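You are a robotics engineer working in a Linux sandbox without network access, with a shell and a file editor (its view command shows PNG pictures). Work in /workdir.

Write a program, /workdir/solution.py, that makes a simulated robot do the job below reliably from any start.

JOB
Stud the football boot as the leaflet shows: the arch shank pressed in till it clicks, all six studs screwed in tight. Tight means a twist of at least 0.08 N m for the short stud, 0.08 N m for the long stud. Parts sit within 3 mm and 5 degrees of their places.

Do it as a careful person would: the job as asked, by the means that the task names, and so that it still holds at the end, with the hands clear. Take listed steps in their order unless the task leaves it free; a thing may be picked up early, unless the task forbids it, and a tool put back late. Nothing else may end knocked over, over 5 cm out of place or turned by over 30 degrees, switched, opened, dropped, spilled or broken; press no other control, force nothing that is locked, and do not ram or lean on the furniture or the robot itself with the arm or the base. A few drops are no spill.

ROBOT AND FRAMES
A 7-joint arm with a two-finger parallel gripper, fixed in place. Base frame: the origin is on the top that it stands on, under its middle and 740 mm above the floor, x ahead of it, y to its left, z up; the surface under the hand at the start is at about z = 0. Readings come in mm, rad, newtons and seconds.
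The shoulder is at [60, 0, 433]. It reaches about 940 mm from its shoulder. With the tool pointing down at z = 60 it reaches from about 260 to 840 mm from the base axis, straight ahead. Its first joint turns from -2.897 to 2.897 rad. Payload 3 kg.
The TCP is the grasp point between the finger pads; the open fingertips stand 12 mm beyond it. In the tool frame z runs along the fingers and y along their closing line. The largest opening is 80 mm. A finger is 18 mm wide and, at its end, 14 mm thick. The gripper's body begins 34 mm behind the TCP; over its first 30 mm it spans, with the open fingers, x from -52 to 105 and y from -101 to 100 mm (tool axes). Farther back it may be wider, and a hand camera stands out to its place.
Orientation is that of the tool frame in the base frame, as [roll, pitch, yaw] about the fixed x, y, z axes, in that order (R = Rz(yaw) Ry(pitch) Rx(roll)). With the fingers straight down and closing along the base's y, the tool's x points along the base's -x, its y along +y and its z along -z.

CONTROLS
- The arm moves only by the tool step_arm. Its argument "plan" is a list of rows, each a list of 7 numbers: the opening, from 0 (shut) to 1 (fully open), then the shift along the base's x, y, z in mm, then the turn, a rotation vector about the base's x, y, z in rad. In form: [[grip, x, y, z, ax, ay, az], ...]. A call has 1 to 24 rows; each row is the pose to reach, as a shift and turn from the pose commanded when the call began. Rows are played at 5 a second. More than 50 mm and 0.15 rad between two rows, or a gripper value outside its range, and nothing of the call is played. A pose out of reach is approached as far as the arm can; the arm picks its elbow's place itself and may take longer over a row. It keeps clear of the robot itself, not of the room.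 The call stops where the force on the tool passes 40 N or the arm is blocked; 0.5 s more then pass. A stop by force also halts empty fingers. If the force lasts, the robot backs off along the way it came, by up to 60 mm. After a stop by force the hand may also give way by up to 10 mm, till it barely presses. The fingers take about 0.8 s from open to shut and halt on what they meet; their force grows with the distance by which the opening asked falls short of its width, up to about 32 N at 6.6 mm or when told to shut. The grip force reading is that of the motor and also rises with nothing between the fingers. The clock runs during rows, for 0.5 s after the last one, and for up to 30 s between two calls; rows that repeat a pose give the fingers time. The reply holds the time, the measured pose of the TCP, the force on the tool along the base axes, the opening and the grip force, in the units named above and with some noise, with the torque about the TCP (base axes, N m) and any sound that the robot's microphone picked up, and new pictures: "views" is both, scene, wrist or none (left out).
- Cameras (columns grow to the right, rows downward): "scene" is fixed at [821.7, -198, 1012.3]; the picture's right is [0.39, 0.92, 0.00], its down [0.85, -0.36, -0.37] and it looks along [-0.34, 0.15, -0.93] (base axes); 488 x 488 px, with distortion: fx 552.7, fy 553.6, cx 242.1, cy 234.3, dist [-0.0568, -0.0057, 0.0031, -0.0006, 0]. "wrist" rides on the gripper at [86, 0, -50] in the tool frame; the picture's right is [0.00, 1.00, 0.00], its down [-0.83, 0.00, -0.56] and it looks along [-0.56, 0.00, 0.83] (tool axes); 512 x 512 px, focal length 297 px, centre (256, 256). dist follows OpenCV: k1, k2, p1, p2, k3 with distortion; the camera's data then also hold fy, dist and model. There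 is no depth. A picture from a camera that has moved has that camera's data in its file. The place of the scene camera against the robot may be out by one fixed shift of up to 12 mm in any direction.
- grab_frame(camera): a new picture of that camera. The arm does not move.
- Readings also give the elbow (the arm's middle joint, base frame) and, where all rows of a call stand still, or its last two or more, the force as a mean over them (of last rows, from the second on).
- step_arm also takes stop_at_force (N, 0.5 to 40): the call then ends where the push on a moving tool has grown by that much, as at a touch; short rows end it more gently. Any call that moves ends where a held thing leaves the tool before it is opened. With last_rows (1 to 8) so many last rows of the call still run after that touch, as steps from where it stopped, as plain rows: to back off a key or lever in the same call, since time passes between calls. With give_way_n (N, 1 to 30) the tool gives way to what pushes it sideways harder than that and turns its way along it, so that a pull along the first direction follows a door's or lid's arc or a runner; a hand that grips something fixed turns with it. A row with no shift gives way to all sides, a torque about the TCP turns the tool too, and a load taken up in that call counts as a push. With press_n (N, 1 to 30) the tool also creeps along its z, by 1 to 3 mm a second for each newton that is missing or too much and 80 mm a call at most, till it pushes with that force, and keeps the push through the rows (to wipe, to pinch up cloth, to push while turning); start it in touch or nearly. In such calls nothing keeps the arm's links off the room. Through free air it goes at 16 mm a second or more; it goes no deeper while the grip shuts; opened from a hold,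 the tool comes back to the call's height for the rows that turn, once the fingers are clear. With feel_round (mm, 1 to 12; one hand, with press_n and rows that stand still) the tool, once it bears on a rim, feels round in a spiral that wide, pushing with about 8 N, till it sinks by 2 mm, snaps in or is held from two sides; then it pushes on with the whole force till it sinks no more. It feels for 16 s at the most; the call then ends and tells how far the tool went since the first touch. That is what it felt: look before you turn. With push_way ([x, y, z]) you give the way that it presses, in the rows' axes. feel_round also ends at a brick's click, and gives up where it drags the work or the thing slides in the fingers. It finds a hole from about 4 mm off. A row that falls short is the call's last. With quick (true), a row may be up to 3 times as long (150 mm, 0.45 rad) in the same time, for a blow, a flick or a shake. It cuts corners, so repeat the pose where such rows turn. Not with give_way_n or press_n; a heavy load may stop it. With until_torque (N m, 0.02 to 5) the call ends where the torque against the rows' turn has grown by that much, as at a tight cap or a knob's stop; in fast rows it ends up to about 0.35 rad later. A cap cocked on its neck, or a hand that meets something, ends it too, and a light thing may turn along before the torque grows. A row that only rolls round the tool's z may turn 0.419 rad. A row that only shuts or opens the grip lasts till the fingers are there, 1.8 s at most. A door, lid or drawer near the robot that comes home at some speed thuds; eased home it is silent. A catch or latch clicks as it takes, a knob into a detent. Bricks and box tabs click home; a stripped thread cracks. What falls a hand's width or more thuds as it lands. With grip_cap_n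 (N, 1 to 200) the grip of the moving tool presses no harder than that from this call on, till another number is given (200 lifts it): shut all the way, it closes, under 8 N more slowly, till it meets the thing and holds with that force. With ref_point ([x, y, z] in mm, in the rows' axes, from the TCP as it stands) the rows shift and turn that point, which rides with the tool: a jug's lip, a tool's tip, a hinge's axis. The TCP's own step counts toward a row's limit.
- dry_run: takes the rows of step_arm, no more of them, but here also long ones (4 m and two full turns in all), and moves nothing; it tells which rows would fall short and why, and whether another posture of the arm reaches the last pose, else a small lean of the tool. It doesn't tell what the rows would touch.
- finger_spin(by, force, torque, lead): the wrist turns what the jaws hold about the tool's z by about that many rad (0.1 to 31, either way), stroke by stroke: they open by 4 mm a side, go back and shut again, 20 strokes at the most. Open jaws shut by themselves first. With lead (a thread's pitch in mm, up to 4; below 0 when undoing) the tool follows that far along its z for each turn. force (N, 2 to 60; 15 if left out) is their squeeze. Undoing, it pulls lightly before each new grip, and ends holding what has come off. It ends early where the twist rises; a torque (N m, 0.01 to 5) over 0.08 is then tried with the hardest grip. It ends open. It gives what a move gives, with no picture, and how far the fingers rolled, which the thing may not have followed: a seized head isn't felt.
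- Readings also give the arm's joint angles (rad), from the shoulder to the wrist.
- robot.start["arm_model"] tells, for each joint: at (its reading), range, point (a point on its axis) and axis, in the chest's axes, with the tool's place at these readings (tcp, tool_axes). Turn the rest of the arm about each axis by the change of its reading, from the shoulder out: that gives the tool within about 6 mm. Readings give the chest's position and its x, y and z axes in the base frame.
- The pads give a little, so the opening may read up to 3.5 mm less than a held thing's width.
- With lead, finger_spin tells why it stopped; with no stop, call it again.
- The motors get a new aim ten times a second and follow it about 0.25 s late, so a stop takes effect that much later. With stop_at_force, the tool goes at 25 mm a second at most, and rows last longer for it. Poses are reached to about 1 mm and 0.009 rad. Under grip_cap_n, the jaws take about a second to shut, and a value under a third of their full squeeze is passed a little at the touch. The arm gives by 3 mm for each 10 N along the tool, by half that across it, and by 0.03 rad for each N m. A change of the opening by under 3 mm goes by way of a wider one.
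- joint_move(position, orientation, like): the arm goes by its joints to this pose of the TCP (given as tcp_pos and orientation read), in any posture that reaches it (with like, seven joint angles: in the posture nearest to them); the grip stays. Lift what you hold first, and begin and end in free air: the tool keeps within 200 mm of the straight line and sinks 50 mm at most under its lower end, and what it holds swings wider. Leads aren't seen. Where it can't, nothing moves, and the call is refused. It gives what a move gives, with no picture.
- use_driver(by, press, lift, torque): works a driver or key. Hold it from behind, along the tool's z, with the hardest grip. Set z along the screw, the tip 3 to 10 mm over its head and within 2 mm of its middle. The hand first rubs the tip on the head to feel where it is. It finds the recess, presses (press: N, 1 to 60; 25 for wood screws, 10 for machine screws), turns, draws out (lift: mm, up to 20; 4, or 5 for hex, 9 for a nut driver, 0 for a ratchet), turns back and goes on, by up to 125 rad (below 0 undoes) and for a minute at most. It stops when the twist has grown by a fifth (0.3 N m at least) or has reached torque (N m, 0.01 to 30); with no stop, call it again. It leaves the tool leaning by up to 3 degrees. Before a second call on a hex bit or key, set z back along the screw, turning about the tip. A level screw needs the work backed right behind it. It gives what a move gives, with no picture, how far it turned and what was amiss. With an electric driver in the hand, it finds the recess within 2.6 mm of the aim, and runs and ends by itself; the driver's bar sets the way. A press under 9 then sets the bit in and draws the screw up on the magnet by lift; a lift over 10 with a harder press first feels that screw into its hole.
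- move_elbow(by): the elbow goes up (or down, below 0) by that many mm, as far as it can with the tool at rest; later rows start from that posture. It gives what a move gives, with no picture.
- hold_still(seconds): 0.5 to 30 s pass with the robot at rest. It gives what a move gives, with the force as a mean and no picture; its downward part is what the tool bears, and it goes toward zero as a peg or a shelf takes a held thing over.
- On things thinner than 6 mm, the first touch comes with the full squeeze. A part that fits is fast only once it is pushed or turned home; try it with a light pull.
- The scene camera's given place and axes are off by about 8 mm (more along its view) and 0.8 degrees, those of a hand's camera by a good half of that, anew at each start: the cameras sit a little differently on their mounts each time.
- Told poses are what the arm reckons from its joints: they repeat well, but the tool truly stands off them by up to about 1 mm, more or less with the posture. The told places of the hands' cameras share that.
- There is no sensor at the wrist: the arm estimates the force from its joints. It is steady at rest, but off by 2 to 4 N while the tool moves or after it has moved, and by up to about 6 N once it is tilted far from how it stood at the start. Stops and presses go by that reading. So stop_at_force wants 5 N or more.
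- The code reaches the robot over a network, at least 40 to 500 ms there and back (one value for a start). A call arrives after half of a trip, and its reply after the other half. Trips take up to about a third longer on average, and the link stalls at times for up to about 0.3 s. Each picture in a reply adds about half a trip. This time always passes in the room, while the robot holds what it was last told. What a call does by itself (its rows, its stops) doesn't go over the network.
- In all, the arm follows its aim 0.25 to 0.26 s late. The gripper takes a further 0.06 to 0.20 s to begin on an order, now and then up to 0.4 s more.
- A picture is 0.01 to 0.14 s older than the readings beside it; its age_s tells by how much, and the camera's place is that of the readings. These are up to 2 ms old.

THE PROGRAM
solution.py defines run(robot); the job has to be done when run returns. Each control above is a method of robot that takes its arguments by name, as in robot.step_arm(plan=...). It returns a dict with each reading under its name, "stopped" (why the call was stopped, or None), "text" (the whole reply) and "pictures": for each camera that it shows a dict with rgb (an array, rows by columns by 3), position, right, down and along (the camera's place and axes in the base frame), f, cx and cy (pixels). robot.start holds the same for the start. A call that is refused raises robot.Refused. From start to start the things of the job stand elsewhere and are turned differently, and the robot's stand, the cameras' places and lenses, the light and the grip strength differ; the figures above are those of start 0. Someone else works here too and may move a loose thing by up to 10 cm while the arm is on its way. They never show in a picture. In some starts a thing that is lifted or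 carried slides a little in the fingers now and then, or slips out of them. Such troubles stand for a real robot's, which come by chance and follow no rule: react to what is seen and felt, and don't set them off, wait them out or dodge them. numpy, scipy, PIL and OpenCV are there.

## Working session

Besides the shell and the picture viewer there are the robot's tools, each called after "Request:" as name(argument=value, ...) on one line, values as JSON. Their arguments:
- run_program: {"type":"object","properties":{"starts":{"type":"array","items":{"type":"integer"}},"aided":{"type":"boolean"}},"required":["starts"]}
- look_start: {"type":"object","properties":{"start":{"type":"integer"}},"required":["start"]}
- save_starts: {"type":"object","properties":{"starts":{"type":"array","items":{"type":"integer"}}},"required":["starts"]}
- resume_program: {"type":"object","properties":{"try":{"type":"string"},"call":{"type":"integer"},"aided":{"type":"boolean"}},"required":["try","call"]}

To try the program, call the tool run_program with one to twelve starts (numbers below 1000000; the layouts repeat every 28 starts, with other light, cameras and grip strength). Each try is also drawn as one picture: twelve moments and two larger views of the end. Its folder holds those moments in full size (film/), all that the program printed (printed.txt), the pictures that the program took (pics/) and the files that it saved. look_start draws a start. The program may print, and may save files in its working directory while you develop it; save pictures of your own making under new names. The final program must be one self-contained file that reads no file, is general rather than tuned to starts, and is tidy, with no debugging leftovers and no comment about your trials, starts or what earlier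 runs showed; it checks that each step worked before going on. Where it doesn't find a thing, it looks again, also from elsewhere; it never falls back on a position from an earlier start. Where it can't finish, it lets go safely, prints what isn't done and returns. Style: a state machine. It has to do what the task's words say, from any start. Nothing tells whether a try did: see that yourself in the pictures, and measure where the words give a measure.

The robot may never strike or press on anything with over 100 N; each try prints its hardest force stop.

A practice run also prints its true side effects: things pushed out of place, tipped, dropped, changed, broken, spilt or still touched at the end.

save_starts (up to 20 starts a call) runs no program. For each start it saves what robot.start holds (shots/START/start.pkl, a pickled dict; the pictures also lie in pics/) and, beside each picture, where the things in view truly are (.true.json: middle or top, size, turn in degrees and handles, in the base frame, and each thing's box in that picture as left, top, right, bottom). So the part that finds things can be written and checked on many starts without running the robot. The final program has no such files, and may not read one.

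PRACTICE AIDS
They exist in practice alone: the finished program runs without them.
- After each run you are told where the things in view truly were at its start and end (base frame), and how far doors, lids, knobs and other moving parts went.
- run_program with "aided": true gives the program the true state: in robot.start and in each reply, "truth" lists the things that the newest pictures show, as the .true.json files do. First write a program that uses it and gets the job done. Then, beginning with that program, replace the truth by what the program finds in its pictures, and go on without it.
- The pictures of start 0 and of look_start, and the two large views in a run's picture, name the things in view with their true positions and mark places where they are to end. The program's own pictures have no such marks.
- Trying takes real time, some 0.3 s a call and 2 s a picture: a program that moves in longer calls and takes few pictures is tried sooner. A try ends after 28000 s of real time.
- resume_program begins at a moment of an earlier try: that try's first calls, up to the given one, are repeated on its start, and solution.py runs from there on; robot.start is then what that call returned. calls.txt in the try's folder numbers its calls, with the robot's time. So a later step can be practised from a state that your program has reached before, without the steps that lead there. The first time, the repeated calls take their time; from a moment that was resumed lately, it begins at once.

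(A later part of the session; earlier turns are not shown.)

```bash
cd /workdir && cat src/30_things.py src/60_plan.py
```

```text
# --------------------------------------------------------------------------------------------------
# The things of the job, each in its own frame
# --------------------------------------------------------------------------------------------------

TABLE = Boxes.of((-2000, 2000, -2000, 2000, -100, 0, 0))
ANYTHING_UNSEEN = Boxes.of((-2000, 2000, -2000, 2000, -100, 270, 0))

# The boot: the origin is in the middle of the sole's face, x points to the toe.
SOLE_HEIGHT = 128.3
SOCKETS = np.array([[-78.5, -21.35, 0], [-78.5, 20.95, 0], [26.0, -26.2, 0], [26.0, 27.0, 0],
                    [73.15, -24.2, 0], [73.15, 21.05, 0]])
RING_RADIUS = 5.7
SLOT, SLOT_HALF = np.array([-27.2, 0.95, 0.0]), np.array([26.3, 8.9])
SOLE_OUTLINE = np.array([
    [-105, -2], [-99, -20], [-85, -29], [-60, -32], [-16, -32], [12, -36], [45, -41], [74, -37], [94, -25],
    [105, -5], [98, 17], [86, 27], [63, 37], [30, 42], [-28, 34], [-66, 32], [-88, 28], [-100, 17]])
BOOT = Boxes.of(
    (-105, -98, -17, 17, -20, 0, 0), (-98, -88, -26, 27, -20, 0, 0), (-88, -10, -32, 34, -20, 0, 0),
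    (-10, 76, -41, 42, -26, 0, 0), (76, 90, -36, 31, -24, 0, 0), (90, 105, -24, 21, -18, 0, 0),
    (-78, 0, -6, 8, -50, -24, 24), (0, 78, -21, 22, -40, -14, 12),
    (-62, -48, -2, 2, -100, -70, 23), (60, 70, -5, 5, -120, -40, 5))
BOOT_PLATE = Boxes.of((-105, 105, -46, 46, 0, 10, 0), (-127, 127, -12, 12, 0, 4, 0),
                      (-121, -112, -4.5, 4.5, 0, 7, 0), (112, 121, -4.5, 4.5, 0, 7, 0)).placed(-SOLE_HEIGHT * UP, np.eye(3))

# The stand is bolted to the bench. Walls run along the bench's back and its end beyond the toe.
BENCH_LOW, BENCH_HIGH = np.array([-600.0, -385.0]), np.array([600.0, 405.0])
WALLS = Boxes.of((-1500, 1500, 395, 600, -200, 1500, 0), (590, 800, -1500, 1500, -200, 1500, 0))

# The leaflet: the origin is in the middle of its lower edge, y points to its back.
LEAFLET_TILT = turn([np.radians(61.5), 0, 0])
LEAFLET = Boxes.of((-212, 212, 0, 304, -6, 0, 3)).placed([0, 0, 0], LEAFLET_TILT) \
    + Boxes.of((-212, 212, 75, 190, 0, 130, 0), (-212, 212, 125, 165, 0, 230, 0))
# How dark its print is, in squares of 15 mm.
LEAFLET_PRINT = np.array([[".:+*#".index(mark) for mark in row] for row in (
    "::.......::.....+*++....:++.",
    ":.::.....::.....::::...:::+.",
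    ".:*++:::..............:.....",
    "..###*++....:+:......:+.:...",
    ".:###**+...::*#+..:+:+::+...",
    ".*######+...:::..::+:::+:...",
    "..:+*###*:+:::+:..:+::.:::..",
    ".......:..**++:.:.+++++++:..",
    ".:........++++:+:.:++:+++::.",
    ":+.....:+:........:::::::::.",
    "........:..::...............",
    "..........:+++:::...........",
    ".....+....:##**++..:++:::+:.",
    "....:.....:###+*+..+:+*:::+.",
    "....::....*#####*+.:++++:+:.",
    "....:.+*+.:+*####*..::::::..",
    "...:+::::.....::+...........",
    "...:++++:.........:...:.....")], float)
HOLDER_HEIGHT = 14.0


@dataclass
class Pose:
    """Where a thing stands that keeps level."""
    origin: np.ndarray
    yaw: float

    def point(self, local):
        return self.origin + np.asarray(local, float) @ about_z(self.yaw).T

    def local(self, point):
        return (point - self.origin) @ about_z(self.yaw)

    def boxes(self, shape):
        return shape.placed(self.origin, about_z(self.yaw))


# --------------------------------------------------------------------------------------------------
# Planning: what is where, where to look from, how to take hold of a part and how to set it down
# --------------------------------------------------------------------------------------------------

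ALL_ROUND = np.radians(np.arange(0, 360, 15))
PICK_YAWS, PICK_LEANS = np.radians(np.arange(0, 360, 5)), np.radians(np.arange(-36, 53, 4))
LAY_LEANS = np.radians([-32, 48])
STEEPEST_INSERTION = np.radians(66)
ENTRY_DEPTH, LAY_GAP = 1.5, 1.5


@dataclass(eq=False)
class Seat:
    """A place in the sole, in the boot's frame."""
    kind: Kind
    spot: np.ndarray
    filled: bool = False
    done: bool = False
    turned: float = 0.0

    @property
    def name(self):
        if self.kind is SHANK:
            return self.kind.name
        row = "heel" if self.spot[0] < 0 else "ball" if self.spot[0] < 50 else "toe"
        return f"{self.kind.name} at the {row}, on the side {'towards' if self.spot[1] > 0 else 'away from'} the leaflet"

    @property
    def stroke(self):
        """At the heel, open fingers would graze the shank: there they turn only so far, and clear of it."""
        return 2.1 if self.spot[0] < SLOT[0] else None

    @property
    def stroke_starts(self):
        """The tool's yaws from which it may turn a stud."""
        if self.stroke is None:
            return ALL_ROUND
        return heading(SLOT - [20, 0, 0] - self.spot) + self.stroke / 2 + np.array([0, np.pi])

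    def part(self, boot, depth):
        """Its part, with the foot so far below the sole's face."""
        return Part(self.kind, boot.point(self.spot + (self.kind.foot - depth) * UP), about_z(boot.yaw))


@dataclass
class Scene:
    """What is known of where things are. The seats are listed in the leaflet's order."""
    seats: list
    loose: list
    holders: Boxes
    boot: Pose = None
    leaflet: Pose = None

    def open_seats(self, kind):
        return [seat for seat in self.seats if seat.kind is kind and not seat.filled]

    def furniture(self):
        boxes = STAND + self.boot.boxes(BOOT + BOOT_PLATE + WALLS)
        return boxes if self.leaflet is None else boxes + self.leaflet.boxes(LEAFLET)

    def obstacles(self, but=None):
        """Everything that the hand has to keep clear of, but for one loose part or one seat's part."""
        boxes = TABLE + self.furniture() + self.holders
        for part in self.loose:
            if part is not but and part.fit > 0:
                boxes = boxes + part.boxes.grown(1.5)
        for seat in self.seats:
            if seat.filled and seat is not but:
                boxes = boxes + seat.part(self.boot, seat.kind.home if seat.done else 0).boxes
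        return boxes

    def floors(self, point):
        """The heights of whatever a part near this point could rest on."""
        if point[2] > SOLE_HEIGHT:
            return self.boot.origin[2:]
        low = self.holders + self.boot.boxes(BOOT_PLATE)
        under = low.distance(point * [1, 1, 0]) < 10
        return np.unique(np.append((low.centre + low.half)[under, 2].round(), 0))

    def free_spots(self, near):
        """Roomy places on the bench at an easy reach, the best first."""
        spots = self.boot.point(level_grid(np.array([0, -60, 0]), (440, 200), 40).reshape(-1, 3)) * [1, 1, 0]
        room = (self.furniture() + self.holders).distance(spots + 8 * UP).min(1)
        for part in self.loose:
            room = np.minimum(room, 1.5 * norm(part.centre - spots))
        cost = 300 / np.clip(room, 1, 170) + np.abs(norm(spots) - 530) / 100 + norm(spots - near) / 600
        return spots[np.argsort(cost)[:5]]

    def with_leaflet_pushed(self, by):
        return replace(self, leaflet=Pose(self.leaflet.point([0, by, 0]), self.leaflet.yaw))


@dataclass
class Approach:
    """A tool pose at the work, the straight way back from it and a posture at the end of that way."""
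    index: int
    place: np.ndarray
    axes: np.ndarray
    back: np.ndarray
    q: np.ndarray
    cost: float


@dataclass
class Hold:
    """How a part sits in the hand (its pose in the tool's frame), and how wide it is there."""
    part: Part
    width: float

    @property
    def upright_lean(self):
        """The tool's lean at which the part stands upright."""
        return np.arctan2(self.part.axes[0, 2], -self.part.axes[2, 2])


@dataclass
class Pick:
    """A way to take a part. With a lean to lay it down at, it does not lead straight into a seat."""
    approach: Approach
    hold: Hold
    opening: float
    lay_lean: float


def fingertip_drop(offset, lean):
    """How far the fingers' ends reach below a held part's origin."""
    sine, cosine = np.sin(lean), np.cos(lean)
    corner = np.maximum(12 * cosine + 9 * np.abs(sine), -7 * cosine + 11.5 * np.abs(sine))
    return corner + offset[..., 0] * sine - offset[..., 2] * cosine


class Planner:
    """Finds poses and postures that keep clear of the obstacles, and shuns those that have failed."""

    def __init__(self, arm):
        self.arm, self.model = arm, arm.model
        self.failed, self.unreached = [], []

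    def effort(self, q):
        shunned = sum(3 * np.exp(-(norm((q - other)[:, :6]) / 0.6) ** 2) for other in self.unreached[-12:])
        return self.model.strain(q)[0] + 0.15 * norm(q - self.arm.q) + shunned

    def cheapest_first(self, q, costs, good):
        """The indices and costs of the good postures that differ, each time the cheapest that is left."""
        while good.any():
            totals = np.where(good, costs + self.effort(q), np.inf)
            best = totals.argmin()
            yield best, totals[best]
            good = good & (norm(q - q[best]) > 0.15)

    def views(self, target, distances, leans, cost, obstacles, blockers=None):
        """Postures in which the hand's camera looks at a point, the best first."""
        yaw, lean, distance = combinations(ALL_ROUND[::2], np.radians(leans), distances)
        axes = tool_axes(yaw, lean)
        looks = axes @ CAMERA_LOOK
        eyes = target - distance[:, None] * looks
        places, costs = eyes - axes @ CAMERA_PLACE, cost(looks, distance)
        good = clearance(hand_boxes(FULL_OPENING).placed(places, axes), obstacles) > self.arm.TRAVEL_GAP
        if blockers is not None:
            good &= ~blockers.hide(eyes, target)
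        order = np.argsort(costs)
        order = order[good[order]]
        for first in range(0, len(order), 60):
            index, q = self.model.postures(places[order[first:first + 60]], axes[order[first:first + 60]])
            index = order[first + index]
            free = self.model.link_room(q, obstacles) > self.arm.TRAVEL_GAP
            yield from (q[j] for j, _ in self.cheapest_first(q, costs[index], free))

    def approaches(self, places, axes, backs, costs, opening, obstacles, shut=0, variants=1):
        """Those of some tool poses that the arm can go into and out of, roughly the cheapest first.

        The fingers come with an opening and shut by so much. Where the poses come in runs of variants,
        only the best of each run is offered.
        """
        near = obstacles.only(obstacles.distance(places[::variants]).min(0) < 260)
        costs, opening = costs.astype(float), np.broadcast_to(opening, len(costs))
        for failed in self.failed:
            costs += 2 * (norm(places - failed.place) < 25) * np.exp(-(norm(turn_between(axes, failed.axes)) / 0.3) ** 2)
        for width in np.unique(opening[np.isfinite(costs)]):
            shapes = (HAND, (0, 0.4, 1), 2.0, 16), (finger_boxes(width, width - shut), (0, 0.12, 0.4), 0.6, 6)
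            for shape, shares, least, ample in shapes:
                for share in shares:
                    left = np.isfinite(costs) & (opening == width)
                    gaps = clearance(shape.placed((places + share * backs)[left], axes[left]), near, ample)
                    costs[left] += np.where(gaps > least, least / np.maximum(gaps, least) - least / ample, np.inf)
        order = costs.reshape(-1, variants).argmin(1) + np.arange(0, len(costs), variants)
        order = sorted(order[np.isfinite(costs[order])], key=costs.__getitem__)
        for first in range(0, len(order), 40):
            batch = np.array(order[first:first + 40])
            index, q = self.model.postures(places[batch], axes[batch])
            index = batch[index]
            outer, good = self.model.solve((places + backs)[index], axes[index], q, rounds=12, relax=0)
            room = np.minimum(self.model.link_room(q, obstacles), self.model.link_room(outer, obstacles))
            good &= (room > 4) & (norm(outer - q) < 1.0)
            for j, cost in self.cheapest_first(q, costs[index] + 6 / np.maximum(room, 1), good):
                yield Approach(index[j], places[index[j]], axes[index[j]], backs[index[j]], outer[j], cost)

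    def settings(self, hold, centres, lean, yaws, obstacles):
        """Approaches from above that bring a held part's origin to one of some points."""
        which, yaw = combinations(np.arange(len(centres)), yaws)
        axes = tool_axes(yaw, lean + 0 * yaw)
        for approach in self.approaches(centres[which] - axes @ hold.part.centre, axes, np.tile(35 * UP, (len(yaw), 1)),
                                        0.4 * which, hold.width + 8, obstacles):
            yield replace(approach, index=which[approach.index])

    def insertions(self, hold, scene):
        """Approaches that enter a held part in one of the open seats."""
        kind = hold.part.kind
        centres = np.array([seat.part(scene.boot, ENTRY_DEPTH).centre for seat in scene.open_seats(kind)])
        yaws = scene.boot.yaw + (np.array([0, np.pi]) if kind is SHANK else ALL_ROUND)
        return self.settings(hold, centres, hold.upright_lean, yaws, scene.obstacles())

    def over_seat(self, seat, height, opening, yaws, scene):
        """Approaches of the upright tool to a height over a seat, first those with room for the wrist to turn."""
        places = np.tile(scene.boot.point(seat.spot + height * UP), (len(yaws), 1))
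        for room in (3.2, 2.2, 0):
            yield from (approach for approach in self.approaches(
                places, tool_axes(yaws), 0 * places + 30 * UP, 0 * yaws, opening, scene.obstacles(but=seat))
                if self.model.wrist_room(approach.q) >= room)

    def picks(self, part, scene):
        """Ways to take a part: first those that lead straight into a seat, then those that set it down better."""
        leads_on = {}
        for pick in self.grips(part, scene, laying_down=False):
            key = round(pick.hold.upright_lean, 2), *pick.hold.part.centre
            if key not in leads_on:
                leads_on[key] = any(self.insertions(pick.hold, scene))
            if leads_on[key]:
                yield pick
        yield from self.grips(part, scene, laying_down=True)

    def sweeps(self, part, scene):
        """Ways to get a part out of a corner: by its edge or its top, or swept over from one finger to the other."""
        for known in (scene, replace(scene, loose=[])):
            picks = [pick for sweep, higher in product((0, 13, -13, 26, -26), (0, 4))
                     for pick in islice(self.grips(part, known, True, 7.0, sweep, higher), 1)]
            yield from sorted(picks, key=lambda pick: pick.approach.cost + 0.005 * pick.opening)

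    def grips(self, part, scene, laying_down, off_middle=4.0, sweep=0, higher=0):
        """Picks with the part up to so far off the pads' middle, and the hand so much aside and higher."""
        kind = part.kind
        on_end = kind is not SHANK and abs(part.axes[2, 2]) > 0.95
        yaw, lean = combinations((scene.boot.yaw if on_end else heading(part.axes[:, 0])) + PICK_YAWS, PICK_LEANS)
        axes = tool_axes(yaw, lean)
        held = np.swapaxes(axes, 1, 2) @ part.axes
        extent = held[:, 1] @ kind.mesh.middle.T
        width, aside = np.ptp(extent, axis=1).round(), (extent.max(1) + extent.min(1)) / 2
        end_lean, end_height, costs = self.release(kind, held, lean, laying_down)

        x, z = off_middle * np.array([0, -0.5, 0.5, -1, 1]), kind.deepest_grip + higher + np.arange(0, 4.6, 0.5)
        offsets = np.stack(np.broadcast_arrays(x[:, None], -aside[:, None, None], z), -1)
        clear = (fingertip_drop(offsets, lean[:, None, None]) < kind.depth(part.axes) - 1.3) \
            & (fingertip_drop(offsets, end_lean[:, None, None]) < end_height[:, None, None] - 1.0)
        offsets = np.take_along_axis(offsets, clear.argmax(2)[..., None, None], 2)[:, :, 0]
        slack = np.where(clear.any(2), 0.1 * np.abs(x) + 0.04 * (offsets[..., 2] - z[0] + 2) ** 2 + 0.1 * higher, np.inf)

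        pose, along_fingers, shift = combinations(np.arange(len(yaw)), [0, 1], np.arange(len(x)))
        places = part.centre - apply(axes[pose], offsets[pose, shift] + [0, sweep, 0])
        backs = 45 * np.where(along_fingers[:, None], -axes[pose, :, 2], UP)
        costs = costs[pose] + slack[pose, shift] + 0.1 * along_fingers
        for spare in np.array([16, 8]) + 2 * abs(sweep):
            opening = width[pose] + spare
            for approach in self.approaches(places, axes[pose], backs, np.where(opening <= FULL_OPENING, costs, np.inf),
                                            opening, scene.obstacles(but=part), spare, len(x)):
                i = pose[approach.index]
                hold = Hold(Part(kind, offsets[i, shift[approach.index]], held[i]), width[i])
                yield Pick(approach, hold, width[i] + spare, end_lean[i] if laying_down else None)

    @staticmethod
    def release(kind, held, lean, laying_down):
        """For some grips: the lean to let go at, the part's height over the ground then, and a cost."""
        upright_lean = np.arctan2(held[:, 0, 2], -held[:, 2, 2])
        skew = np.arccos(np.minimum(np.abs(held[:, 1]).max(1) if kind is SHANK else
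                                    np.maximum(np.abs(held[:, 1, 2]), norm(held[:, 1, :2])), 1))
        turnable = (np.abs(held[:, 1, 2]) < 0.05) & (skew < 0.05)
        if not laying_down:
            fits = turnable & (np.abs(upright_lean) < STEEPEST_INSERTION) & ((kind is not SHANK) | (np.abs(held[:, 1, 1]) > 0.9))
            costs = 1.2 * np.abs(lean) + 0.8 * np.abs(upright_lean) + 0.5 * upright_lean ** 2
            return upright_lean, 0 * lean + kind.foot - ENTRY_DEPTH, np.where(fits, costs, np.inf)
        needed = upright_lean - np.clip(upright_lean, *LAY_LEANS)
        rests = np.sort(np.append(kind.rests[kind.rests < 1.6], np.radians([100, 110, 120, 180])))
        tilt = np.sign(needed) * rests[np.searchsorted(rests, np.abs(needed) - 1e-3)]
        end_lean = np.where(turnable, np.clip(upright_lean - tilt, *LAY_LEANS), lean)
        after = tool_axes(0 * lean, end_lean) @ held
        costs = 0.6 * np.abs(lean) + 0.4 * np.abs(end_lean) + 5 * np.arccos(np.clip(after[:, 2, 2], -1, 1)) + 3 * skew
        return end_lean, np.array([kind.depth(a) for a in after]) + LAY_GAP, np.where((kind is SHANK) & (skew > 0.3), np.inf, costs)

    def pushes(self, scene, beside, by):
        """Approaches that push the leaflet back with the shut fingertips, more so at the end near a place."""
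        pushed = scene.with_leaflet_pushed(by)
        along = np.clip(1.4 * scene.leaflet.local(beside)[0], -185, 185)
        side, high, yaw, lean = combinations(along * np.array([1, 0.7, 0.4]), [150, 180, 210],
                                             scene.leaflet.yaw + ALL_ROUND[::3], np.radians([-30, 0, 30, 50]))
        axes, normal = tool_axes(yaw, lean), about_z(scene.leaflet.yaw) @ LEAFLET_TILT[:, 2]
        standoff = -((normal @ axes) @ finger_boxes(0).corners().reshape(-1, 3).T).min(1) + 5
        places = pushed.leaflet.point(np.stack([side, high, 0 * side], -1) @ LEAFLET_TILT.T) + np.outer(standoff, normal)
        backs = np.tile(scene.leaflet.point([0, -12, 0]) - pushed.leaflet.origin, (len(yaw), 1))
        costs = high / 100 + np.abs(side - along) / 100 + 2 * axes[:, :, 2] @ normal
        for approach in self.approaches(places, axes, backs, costs, 0, pushed.obstacles()):
            yield replace(approach, place=approach.place - 5 * normal, back=approach.back + 5 * normal)
```

```bash
cd /workdir && cat src/70_job.py; cat dev_tail.py
```

```text
# --------------------------------------------------------------------------------------------------
# The job
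# --------------------------------------------------------------------------------------------------

class State(Enum):
    FIND_BOOT = auto()
    SURVEY = auto()
    CHOOSE = auto()
    INSPECT = auto()
    APPROACH = auto()
    MAKE_ROOM = auto()
    GRIP = auto()
    LAY_DOWN = auto()
    INSERT = auto()
    PRESS = auto()
    SCREW = auto()
    RECOVER = auto()
    FINISH = auto()
    END = auto()


class Job:
    """A state machine: each state's method does its step, checks it and names the next state."""
    MOST_TROUBLES, MOST_SURVEYS = 25, 14
    LEAFLET_PLAY = 42.0
    THREAD_TURN, TIGHT_TORQUE, LEAST_TORQUE = 37.0, 0.115, 0.09

    def __init__(self, robot):
        self.robot, self.arm = robot, Arm(robot)
        self.planner = Planner(self.arm)
        self.mount = np.zeros(6)
        self.scene = Scene([Seat(SHANK, SLOT)] + [Seat(SHORT_STUD, SOCKETS[i]) for i in (3, 5, 2, 4)]
                           + [Seat(LONG_STUD, SOCKETS[i]) for i in (1, 0)], [], Boxes.of())
        self.home = self.arm.q
        self.leaflet_home = None
        self.part = self.pick = self.hold = self.seat = self.course = None
        self.empty_spots = []
        self.troubles = self.surveys = 0
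        self.survey_is_fresh = False

    def run(self):
        state = State.FIND_BOOT
        while state is not State.END:
            try:
                state = getattr(self, state.name.lower())()
            except Trouble as trouble:
                print(f"{state.name}: {trouble}")
                self.troubles += 1
                state = State.END if state is State.FINISH else State.RECOVER
        for seat in self.scene.seats:
            if not seat.done:
                print(f"Not done: the {seat.name}.")

    # Moving and looking

    def reach(self, q, obstacles=None):
        """Go to a posture; tells whether there was a way."""
        try:
            self.arm.travel(q, obstacles or self.scene.obstacles())
        except NoWay:
            self.planner.unreached.append(q)
            return False
        return True

    def take_up(self, approaches):
        """Go to the start of the first of some approaches to which there is a way."""
        for self.course in islice(approaches, 6):
            if self.reach(self.course.q):
                return self.course
        raise NoWay("the arm cannot get there")

    def snap(self):
        data = self.robot.grab_frame(camera="wrist")["pictures"]["wrist"]
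        return Picture(data, self.mount, finger_boxes(self.arm.opening).grown(4).placed(self.arm.place, self.arm.axes))

    def look(self, target, distances, leans, cost, obstacles, blockers=None):
        """A list with the picture from the cheapest viewpoint that can be reached, or an empty one."""
        views = self.planner.views(target, distances, leans, cost, obstacles, blockers)
        return [self.snap()] if any(self.reach(q, obstacles) for q in islice(views, 5)) else []

    def look_closely(self, target, earlier, steepness):
        """A close picture at about this angle from the vertical, from a new side."""
        def cost(looks, distance):
            alike = sum(3 * np.exp(4 * (looks @ picture.axes[:, 2] - 1)) for picture in earlier)
            return distance / 45 + 2.5 * np.abs(np.arccos(-looks[:, 2]) - np.radians(steepness)) + alike

        blockers = (self.scene.furniture() + COLUMN).grown(6)
        blockers = blockers.only(blockers.distance(target) > 0)
        return self.look(target, [115, 140, 170, 210, 270], [-22, -10, 4, 18, 32], cost, self.scene.obstacles(), blockers)

    def measure_boot(self, pictures):
        """Look at the sockets from all round, which also shows how the camera sits on its mount."""
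        scene, close = self.scene, []
        for steepness in (0.6, 0.6, 0.6, 0.1):
            def cost(looks, far):
                alike = sum(6 * np.exp(4 * (looks @ picture.axes[:, 2] - 1)) for picture in close)
                return far / 60 + 4 * np.abs(np.arccos(-looks[:, 2]) - steepness) + alike
            close += self.look(scene.boot.origin, [185, 230], [0, 14, 30], cost, TABLE.grown(25) + scene.furniture())
        scene.boot, sightings = calibrate(pictures + close, scene.boot, self.mount)
        if sightings < 20:
            raise Trouble("the sockets were not seen well enough")

    # Finding things

    def find_boot(self):
        """Find the boot roughly before going anywhere: where it stands tells where the walls are."""
        scene = self.scene
        for roll in (1.2, -1.2, -1.2, -1.2, 1.2, 1.2, 1.2, 1.2, -1.2):
            shown = self.robot.grab_frame(camera="scene")["pictures"]["scene"]
            scene.boot = find_boot(self.snap()) or find_boot(Picture(shown, np.zeros(6)))
            if scene.boot:
                break
            self.arm.slide(self.arm.place + 12 * UP, about_z(roll) @ self.arm.axes, step=25)
        else:
            print("The boot was not found.")
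            return State.END
        self.arm.set_opening(FULL_OPENING)
        seen = self.look(scene.boot.origin, [300, 350, 420], [10, 22, 34], lambda looks, far: far / 100 + 8 * looks[:, 2],
                         ANYTHING_UNSEEN + scene.furniture().grown(30))
        scene.boot = find_boot(seen[0]) if seen else None
        if not scene.boot:
            raise Trouble("the boot is not where it seemed to be")
        return State.SURVEY

    def survey(self):
        """Look the whole bench over from above; each survey looks from somewhere else."""
        scene, first = self.scene, self.leaflet_home is None
        if self.surveys == self.MOST_SURVEYS:
            return State.FINISH
        self.arm.set_opening(FULL_OPENING)
        shift, slant = 50 * self.arm.random.normal(size=2) * (self.surveys > 0), 0.25 * (self.surveys % 2)
        self.surveys += 1
        obstacles, pictures = scene.obstacles() + (ANYTHING_UNSEEN if scene.leaflet is None else Boxes.of()), []
        for spot in ((-260, -150), (0, -170), (260, -150), (260, 130), (0, 130), (-260, 130)):
            pictures += self.look(scene.boot.point(np.append(spot + shift, 0)) * [1, 1, 0], [420, 470, 540], [8, 20, 34],
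                                  lambda looks, far: far / 200 + 3 * np.abs(np.arccos(-looks[:, 2]) - slant), obstacles)
        if len(pictures) < 3:
            raise Trouble("the bench cannot be looked over")
        if first:
            scene.boot, _ = calibrate(pictures, scene.boot, self.mount)
        scene.leaflet = find_leaflet(pictures, scene.boot) or scene.leaflet
        if scene.leaflet is None:
            raise Trouble("the leaflet was not found")
        if first:
            self.measure_boot(pictures)
            self.leaflet_home = scene.leaflet
        bench = BenchMap(pictures, scene.boot,
                         STAND + COLUMN + scene.boot.boxes(BOOT).grown(2) + scene.leaflet.boxes(LEAFLET).grown(3))
        scene.holders = bench.holders()
        scene.loose = sorted(bench.parts(scene.furniture() + scene.holders), key=self.times_found_empty)
        self.survey_is_fresh = True
        return State.CHOOSE

    def times_found_empty(self, part):
        return sum(other.kind is part.kind and norm(other.centre - part.centre) < 10 for other in self.empty_spots)

    def choose(self):
        """Take up the first step of the leaflet that is not done; a shank that was heard to pop out is not."""
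        self.scene.seats[0].done &= self.arm.clicked
        waiting = [seat for seat in self.scene.seats if not seat.done]
        if not waiting:
            return State.FINISH
        kind, self.course = waiting[0].kind, None
        self.seat = next((seat for seat in waiting if seat.kind is kind and seat.filled), None)
        if self.seat:
            return State.PRESS if kind is SHANK else State.SCREW
        choice = [part for part in self.scene.loose if part.kind is kind and (part.fit > 0 or self.survey_is_fresh)]
        if not choice:
            return State.SURVEY
        self.part = choice[0]
        return State.INSPECT

    def inspect(self):
        """Measure how the chosen part lies, with more pictures for as long as that is in doubt."""
        scene, guess, pictures = self.scene, self.part, []
        self.arm.set_opening(FULL_OPENING)
        for steepness in (55, 50, 10, 45, 30):
            pictures += self.look_closely(guess.centre, pictures, steepness)
            if len(pictures) < 2:
                continue
            best, second = fit_part(guess.kind, pictures, guess.centre, scene.floors(guess.centre))[:2]
            if best.fit < guess.kind.least_fit or len(pictures) > 2 and best.fit - second.fit > 12:
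                break
        scene.loose.remove(guess)
        if len(pictures) < 2 or best.fit < guess.kind.least_fit:
            self.survey_is_fresh &= guess.fit <= 0 or self.times_found_empty(guess) > 0
            self.empty_spots.append(guess)
            return State.CHOOSE
        self.part = best
        scene.loose = [best] + [part for part in scene.loose if best.boxes.distance(part.centre).min() > 5]
        return State.APPROACH

    # Taking a part

    def approach(self):
        """Find a way to take the part and go to its start."""
        for picks in (self.planner.picks, self.planner.sweeps):
            for self.pick in islice(picks(self.part, self.scene), 6):
                self.course = self.pick.approach
                self.arm.set_opening(self.pick.opening)
                if self.reach(self.course.q):
                    return State.GRIP
            if picks == self.planner.picks and self.leaflet_is_in_the_way():
                return State.MAKE_ROOM
        self.scene.loose.append(self.scene.loose.pop(0))
        raise Trouble(f"the {self.part.kind.name} cannot be reached")

    def leaflet_is_in_the_way(self):
        roomier = replace(self.scene.with_leaflet_pushed(80), loose=[])
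        return self.scene.leaflet.boxes(LEAFLET).distance(self.part.centre).min() < 130 and self.leaflet_play() > 5 \
            and any(self.planner.picks(self.part, roomier))

    def leaflet_play(self):
        """How far the leaflet may still go back, and yet be in its place and clear of the wall."""
        now, home, middles = self.scene.leaflet, self.leaflet_home, [[0, 0, 0], [0, 95, 0]]
        behind = now.point([np.clip(3 * now.local(self.part.centre)[0], -210, 210), 193, 0])
        to_wall = self.scene.boot.boxes(WALLS).distance(behind).min()
        return min(self.LEAFLET_PLAY - norm(now.point(middles) - home.point(middles)).max(), to_wall)

    def make_room(self):
        """Slide the leaflet back a little with the fingertips."""
        self.arm.set_opening(0)
        course = self.take_up(self.planner.pushes(self.scene, self.part.centre, min(self.leaflet_play(), 24)))
        self.arm.slide(course.place, course.axes, step=2.5, rest=1, stop_at_force=12)
        self.arm.slide(course.place + course.back, course.axes, rest=1)
        return State.SURVEY

    def grip(self):
        """See that the part is still there, grip it and lift it."""
        arm, part, pick, course = self.arm, self.part, self.pick, self.course
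        arm.settle(course.place + course.back, course.axes)
        again = refit_part(part, self.snap())
        if again.fit < part.kind.least_fit / 2 or norm(again.centre - part.centre) > 3.5:
            raise Trouble(f"the {part.kind.name} is not where it was")
        place = course.place + (again.centre - part.centre) / 2
        if not arm.slide(place + course.back / 4, course.axes, stop_at_force=12)["stopped"]:
            arm.slide(place, course.axes, step=4, rest=2, stop_at_force=12)
        if norm(arm.place - place) < 2.5:
            arm.set_opening(0)
        if arm.grip == 0 and arm.opening > 4:
            self.scene.loose.remove(part)
            self.hold = pick.hold
        else:
            arm.set_opening(pick.opening)
        arm.slide(arm.place + course.back + 3 * UP, step=8, rest=1)
        if not self.hold:
            raise Trouble(f"the {part.kind.name} was not gripped")
        self.check_hold()
        if not -3 < arm.opening - self.hold.width < 1.5:
            self.hold.width = arm.opening
            pick.lay_lean = np.clip(np.arcsin(course.axes[2, 0]), *LAY_LEANS)
        return State.INSERT if pick.lay_lean is None else State.LAY_DOWN

    def check_hold(self):
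        """See that the part is still in the fingers."""
        if self.arm.opening < 4:
            raise Trouble(f"the {self.hold.part.kind.name} has slipped out of the fingers")

    def let_go(self):
        self.arm.set_opening(min(self.arm.opening + 9, FULL_OPENING))
        self.hold = None
        self.arm.slide(self.arm.place + 35 * UP, step=8, rest=1)

    def lay_down(self):
        """Set the held part down in a roomy place, nearer to upright than it was."""
        scene, held, lean = self.scene, self.hold.part, self.pick.lay_lean
        centres = scene.free_spots(self.arm.place) + (held.kind.depth(tool_axes(0.0, lean) @ held.axes) + LAY_GAP) * UP
        course = self.take_up(self.planner.settings(self.hold, centres, lean, ALL_ROUND, scene.obstacles()))
        self.check_hold()
        self.arm.touch(course.place, course.axes, 12, LAY_GAP + 4, force=6)
        scene.loose.insert(0, Part(held.kind, centres[course.index], course.axes @ held.axes, 1))
        self.let_go()
        return State.CHOOSE

    # Fitting a part

    def insert(self):
        """Lower the held part into a seat, feeling round for it if need be, and let go once it is held there."""
        arm, kind = self.arm, self.hold.part.kind
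        course = self.take_up(self.planner.insertions(self.hold, self.scene))
        self.check_hold()
        self.seat = self.scene.open_seats(kind)[course.index]
        arm.touch(course.place, course.axes, 11, 7)
        self.check_hold()
        if arm.play() > kind.play:
            arm.feel_for_hole()
            if arm.play() > kind.play and not arm.slide(arm.place + 15 * UP, step=1.5, stop_at_force=10)["stopped"]:
                raise Trouble(f"the {kind.name} does not go in")
        self.check_hold()
        self.seat.filled, self.seat.turned = True, 0.0
        self.let_go()
        return State.CHOOSE

    def go_over_seat(self, height, opening, yaws):
        self.arm.set_opening(opening)
        return self.take_up(self.planner.over_seat(self.seat, height, opening, yaws, self.scene))

    def is_home(self, place, axes, force):
        """Bear on the seat's part with the shut fingertips; whether its top is as low as it should be."""
        kind = self.seat.kind
        aim = np.append(place[:2], self.scene.boot.origin[2] + kind.foot - kind.home + kind.top + FINGERTIP)
        over = self.arm.touch(aim, axes, 10, 9, force) - aim[2]
        self.arm.slide(aim + 30 * UP, rest=1)
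        return -2.5 < over < 2.4

    def give_up_seat(self, why):
        """Count the seat's part as loose again, to be looked for on the sole."""
        self.seat.filled = False
        self.scene.loose.insert(0, replace(self.seat.part(self.scene.boot, 0), fit=1))
        raise Trouble(f"the {self.seat.kind.name} {why}")

    def press(self):
        """Press the shank until it has clicked and is home."""
        course = self.go_over_seat(26, 0, self.scene.boot.yaw + ALL_ROUND[::6])
        if not (self.is_home(course.place, course.axes, 20) and self.arm.clicked):
            if not self.is_home(course.place, course.axes, 32):
                self.give_up_seat("does not go home")
        self.seat.done = self.arm.clicked = True
        return State.CHOOSE

    def screw(self):
        """Turn the stud in from above, then feel that it is down on the sole."""
        arm, opening = self.arm, 2 * STUD_RADIUS + 9
        course = self.go_over_seat(15, opening, self.scene.boot.yaw + self.seat.stroke_starts)
        arm.settle(course.place + 24 * UP, course.axes)
        try:
            self.turn_in(self.seat, course)
        finally:
            arm.set_opening(opening)
            arm.slide(arm.place + 28 * UP, rest=1)
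        arm.set_opening(0)
        if not self.is_home(course.place, course.axes, 7):
            raise Trouble(f"the {self.seat.kind.name} is tight, but not home")
        self.seat.done = True
        return State.CHOOSE

    def turn_in(self, seat, course):
        """Grip and turn, until fresh grips find the stud tight."""
        arm, times_reached = self.arm, 0
        while seat.turned < 2 * self.THREAD_TURN:
            to_go = max(self.THREAD_TURN - seat.turned, 0)
            place = course.place + to_go * seat.kind.pitch / (2 * np.pi) * UP
            if arm.slide(place, course.axes, step=4, rest=2, stop_at_force=12)["stopped"]:
                raise Trouble(f"the fingers do not get round the {seat.kind.name}")
            arm.set_opening(0)
            if not -3 < arm.opening - 2 * STUD_RADIUS < 1.5:
                self.give_up_seat("does not stand in its socket")
            torque = self.TIGHT_TORQUE if seat.turned < 1.4 * self.THREAD_TURN else self.LEAST_TORQUE
            rolled, reached = arm.spin(seat.stroke or (19 if to_go > 10 else 6.4), seat.kind.pitch, torque)
            if rolled < 1 and not reached:
                raise Trouble("the wrist has no room to turn")
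            seat.turned += rolled
            times_reached += reached and seat.turned > self.THREAD_TURN
            if reached and rolled < 0.45 or times_reached == 3:
                return
        self.give_up_seat("does not get tight")

    # Troubles and the end

    def recover(self):
        """Get clear, and go on from what is in the hand."""
        if self.scene.boot is None or self.leaflet_home is None:
            return State.FIND_BOOT if self.troubles < self.MOST_TROUBLES else State.END
        if self.troubles >= self.MOST_TROUBLES + (5 if self.hold else 0):
            return State.FINISH
        self.arm.ease_off(self.scene.obstacles())
        if self.hold and self.arm.opening < 4:
            self.hold = None
            return State.SURVEY
        if self.course:
            self.planner.failed.append(self.course)
        if self.hold:
            self.pick.lay_lean = np.clip(self.hold.upright_lean, *LAY_LEANS)
            return State.LAY_DOWN
        return State.CHOOSE

    def finish(self):
        """Set down whatever is still held, and take the hand clear."""
        if self.hold:
            self.arm.slide(self.arm.place * [1, 1, 0], step=20, stop_at_force=6)
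            self.let_go()
        if not self.reach(self.home):
            self.arm.ease_off(self.scene.obstacles())
        return State.END


def run(robot):
    Job(robot).run()


import resource, pickle, time, builtins, traceback, sys
_f = open('notes.txt', 'w'); _c = open('detail.txt', 'w')
np.set_printoptions(precision=2, suppress=True, linewidth=200)
_J = None
def print(*a):
    for f in (_f, _c): builtins.print('%5.0f' % _J.arm.reply['clock'], *a, file=f, flush=True)
def detail(*a): builtins.print('%5.0f' % _J.arm.reply['clock'], '  ', *a, file=_c, flush=True)
def _tilt(p): return np.degrees(np.arccos(np.clip(p.axes[2, 2], -1, 1)))
def _loc(p): return (_J.scene.boot.local(p)).round(1)
_MID = {'arch shank': 0, 'short stud': -0.6, 'long stud': 1.0}
def _wrap(owner, name, after):
    f = getattr(owner, name) if not isinstance(owner, dict) else owner[name]
    def g(*a, **k):
        r = f(*a, **k); after(r, *a, **k); return r
    if isinstance(owner, dict): owner[name] = g
    else: setattr(owner, name, g)
def _true_near(name, c):
    T = [t for t in _J.robot.last or [] if t['name'] == name]
    if not T: return 'T none'
    t = min(T, key=lambda t: norm(t['centre'] - c)); return 'Terr %s t%d' % ((t['centre'] - c).round(1), t['tilt'])
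_wrap(globals(), 'fit_part', lambda r, k, P, *a: detail('fit', k.name, len(P), _loc(r[0].centre), ' '.join('%.0f:%.0f' % (_tilt(p), p.fit) for p in r[:3]), _true_near(k.name, r[0].centre + r[0].axes[:, 2] * _MID[k.name])))
_wrap(globals(), 'refit_part', lambda r, p, P: detail('refit', (r.centre - p.centre)[:2], round(r.fit)))
_wrap(Arm, 'touch', lambda r, a, *x, **k: detail('touch', _J.scene.boot.local(a.place), a.reply['contact_force'], bool(a.reply['stopped']), a.opening))
_wrap(Arm, 'spin', lambda r, a, by, lead, tq: detail('spin', round(by, 1), tq, r, _loc(a.place), a.q))
_wrap(Arm, 'play', lambda r, a: detail('play %.1f' % r, _loc(a.place)))
_wrap(Arm, 'feel_for_hole', lambda r, a: print('  FELT', _loc(a.place), str(a.reply['stopped'])[17:60]))
_wrap(Job, 'check_hold', lambda r, J: J.arm.place[2] > 40 and J.course is not J.pick.approach and norm(J.arm.place - J.course.place) > 20 and J.snap())
_wrap(Job, 'reach', lambda r, J, q, *a: r or detail('no way', q))
_wrap(Job, 'survey', lambda r, J: print('survey', J.surveys, 'leaf', _loc(J.scene.leaflet.origin)[:2], round(np.degrees(J.scene.leaflet.yaw - J.scene.boot.yaw), 1), ' '.join('%s%d,%d:%.0f' % (p.kind.name[0], *_loc(p.centre)[:2], p.fit) for p in J.scene.loose if p.fit > -2)))
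_wrap(Job, 'inspect', lambda r, J: print('found' if r is State.APPROACH else 'ABSENT', J.part.kind.name, _loc(J.part.centre), 't%.0f' % _tilt(J.part), round(J.part.fit), _true_near(J.part.kind.name, J.part.centre + J.part.axes[:, 2] * _MID[J.part.kind.name])))
_wrap(Job, 'approach', lambda r, J: print('PUSH') if r is State.MAKE_ROOM else print('  pick lean %.0f up %.0f' % (np.degrees(np.arcsin(J.course.axes[2, 0])), np.degrees(J.pick.hold.upright_lean)), J.pick.hold.part.centre, J.pick.opening, '' if J.pick.lay_lean is None else 'LAY %.0f' % np.degrees(J.pick.lay_lean)))
_wrap(Job, 'grip', lambda r, J: detail('gripped', J.arm.opening, r.name))
_wrap(Job, 'insert', lambda r, J: print('  in', J.seat.spot[:2], 'clicked', J.arm.clicked))
_wrap(Job, 'is_home', lambda r, J, p, a, f: f > 25 and print('  HARD PRESS', J.arm.clicked))
_wrap(Job, 'screw', lambda r, J: print('  tight after %.1f' % J.seat.turned))
_wrap(Job, 'press', lambda r, J: print('  pressed, clicks 1'))
_wrap(Job, 'lay_down', lambda r, J: print('  laid', _loc(J.scene.loose[0].centre), 't%.0f' % _tilt(J.scene.loose[0])))
class Spy:
    def __init__(s, robot): s._r = robot; s.start = robot.start; s.Refused = robot.Refused; s.log = []; s.truth = {}; s.last = None; s.n = 0
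    def __getattr__(s, name):
        f = getattr(s._r, name)
        def g(**k):
            try: o = f(**k)
            except s.Refused as e:
                detail('REFUSED', name, str(e)[:80], _J.arm.q, np.array(k.get('like', 0))); raise
            s.n += 1
            fr = sys._getframe(1); names = []
            while fr: names.append(fr.f_code.co_name); fr = fr.f_back
            names = [n for n in names if n not in ('g', 'call', 'rows', '<genexpr>')]
            st = o.get('stopped')
            if st and name != 'finger_spin' and 'feel_for_hole' not in names and not ('touch' in names and 'as much as was asked' in st): print('STOP', s.n, names[:4], st.split(';')[0].split('(the read')[0].replace('the force on the tool', 'F').replace('stopped in', ''), _loc(np.array(o['tcp_pos'])), np.array(o['joint angles']).round(1))
            if 'heard' in o.get('text', ''): print('HEARD', names[:3], [l for l in o['text'].split('\n') if 'heard' in l], o.get('heard'))
            if name == 'grab_frame' and k['camera'] == 'wrist':
                tag = next((t for n, t in (('measure_boot', 'calib'), ('survey', 'survey'), ('find_boot', 'find'), ('inspect', 'close'), ('insert', 'hold'), ('lay_down', 'hold'), ('grip', 'pre')) if n in names), names[2])
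                a = _J.arm; P = _J.part; H = _J.hold; s.last = o.get('truth')
                for t in o.get('truth') or []:
                    if 'stud' not in t['name'] and 'shank' not in t['name'] or 'holder' in t['name']: s.truth[t['name']] = t
                s.log.append(dict(name=tag, pic=o['pictures']['wrist'], p=a.place, R=a.axes, q=a.q, w=a.opening, truth=o.get('truth'), clock=a.reply['clock'], n=_J.surveys, call=s.n,
                                  guess=P and (P.kind.name, P.centre, P.axes), hold=H and (H.part.kind.name, H.part.centre, H.part.axes)))
                if tag == 'hold' and o.get('truth') and H:
                    T = [t for t in o['truth'] if t['name'] == H.part.kind.name]
                    if T:
                        t = min(T, key=lambda t: norm(t['centre'] - a.place)); mid = H.part.centre + H.part.axes[:, 2] * _MID[t['name']]
                        print('  true hold error', ((t['centre'] - a.place) @ a.axes - mid).round(1), 'tilt', t['tilt'], 'vs %.0f' % np.degrees(np.arccos(np.clip((a.axes @ H.part.axes)[2, 2], -1, 1))), 'w', a.opening)
            return o
        return g
Job.MOST_TROUBLES = 7
def run(robot):
    global _J
    spy = Spy(robot); _J = Job(spy); t0 = time.time()
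    try: _J.run()
    except Exception: print('CRASH', traceback.format_exc())
    print('END done', sum(s.done for s in _J.scene.seats), 'troubles', _J.troubles, 'surveys', _J.surveys, 'calls', spy.n, 'real %.0f cpu %.0f mem %d' % (time.time() - t0, time.process_time(), resource.getrusage(0).ru_maxrss // 1024))
    if _J.scene.boot: pickle.dump(dict(log=spy.log, truth=list(spy.truth.values()), start=robot.start, boot=(_J.scene.boot.origin, _J.scene.boot.yaw), mount=_J.mount), open('log.pkl', 'wb'))
```

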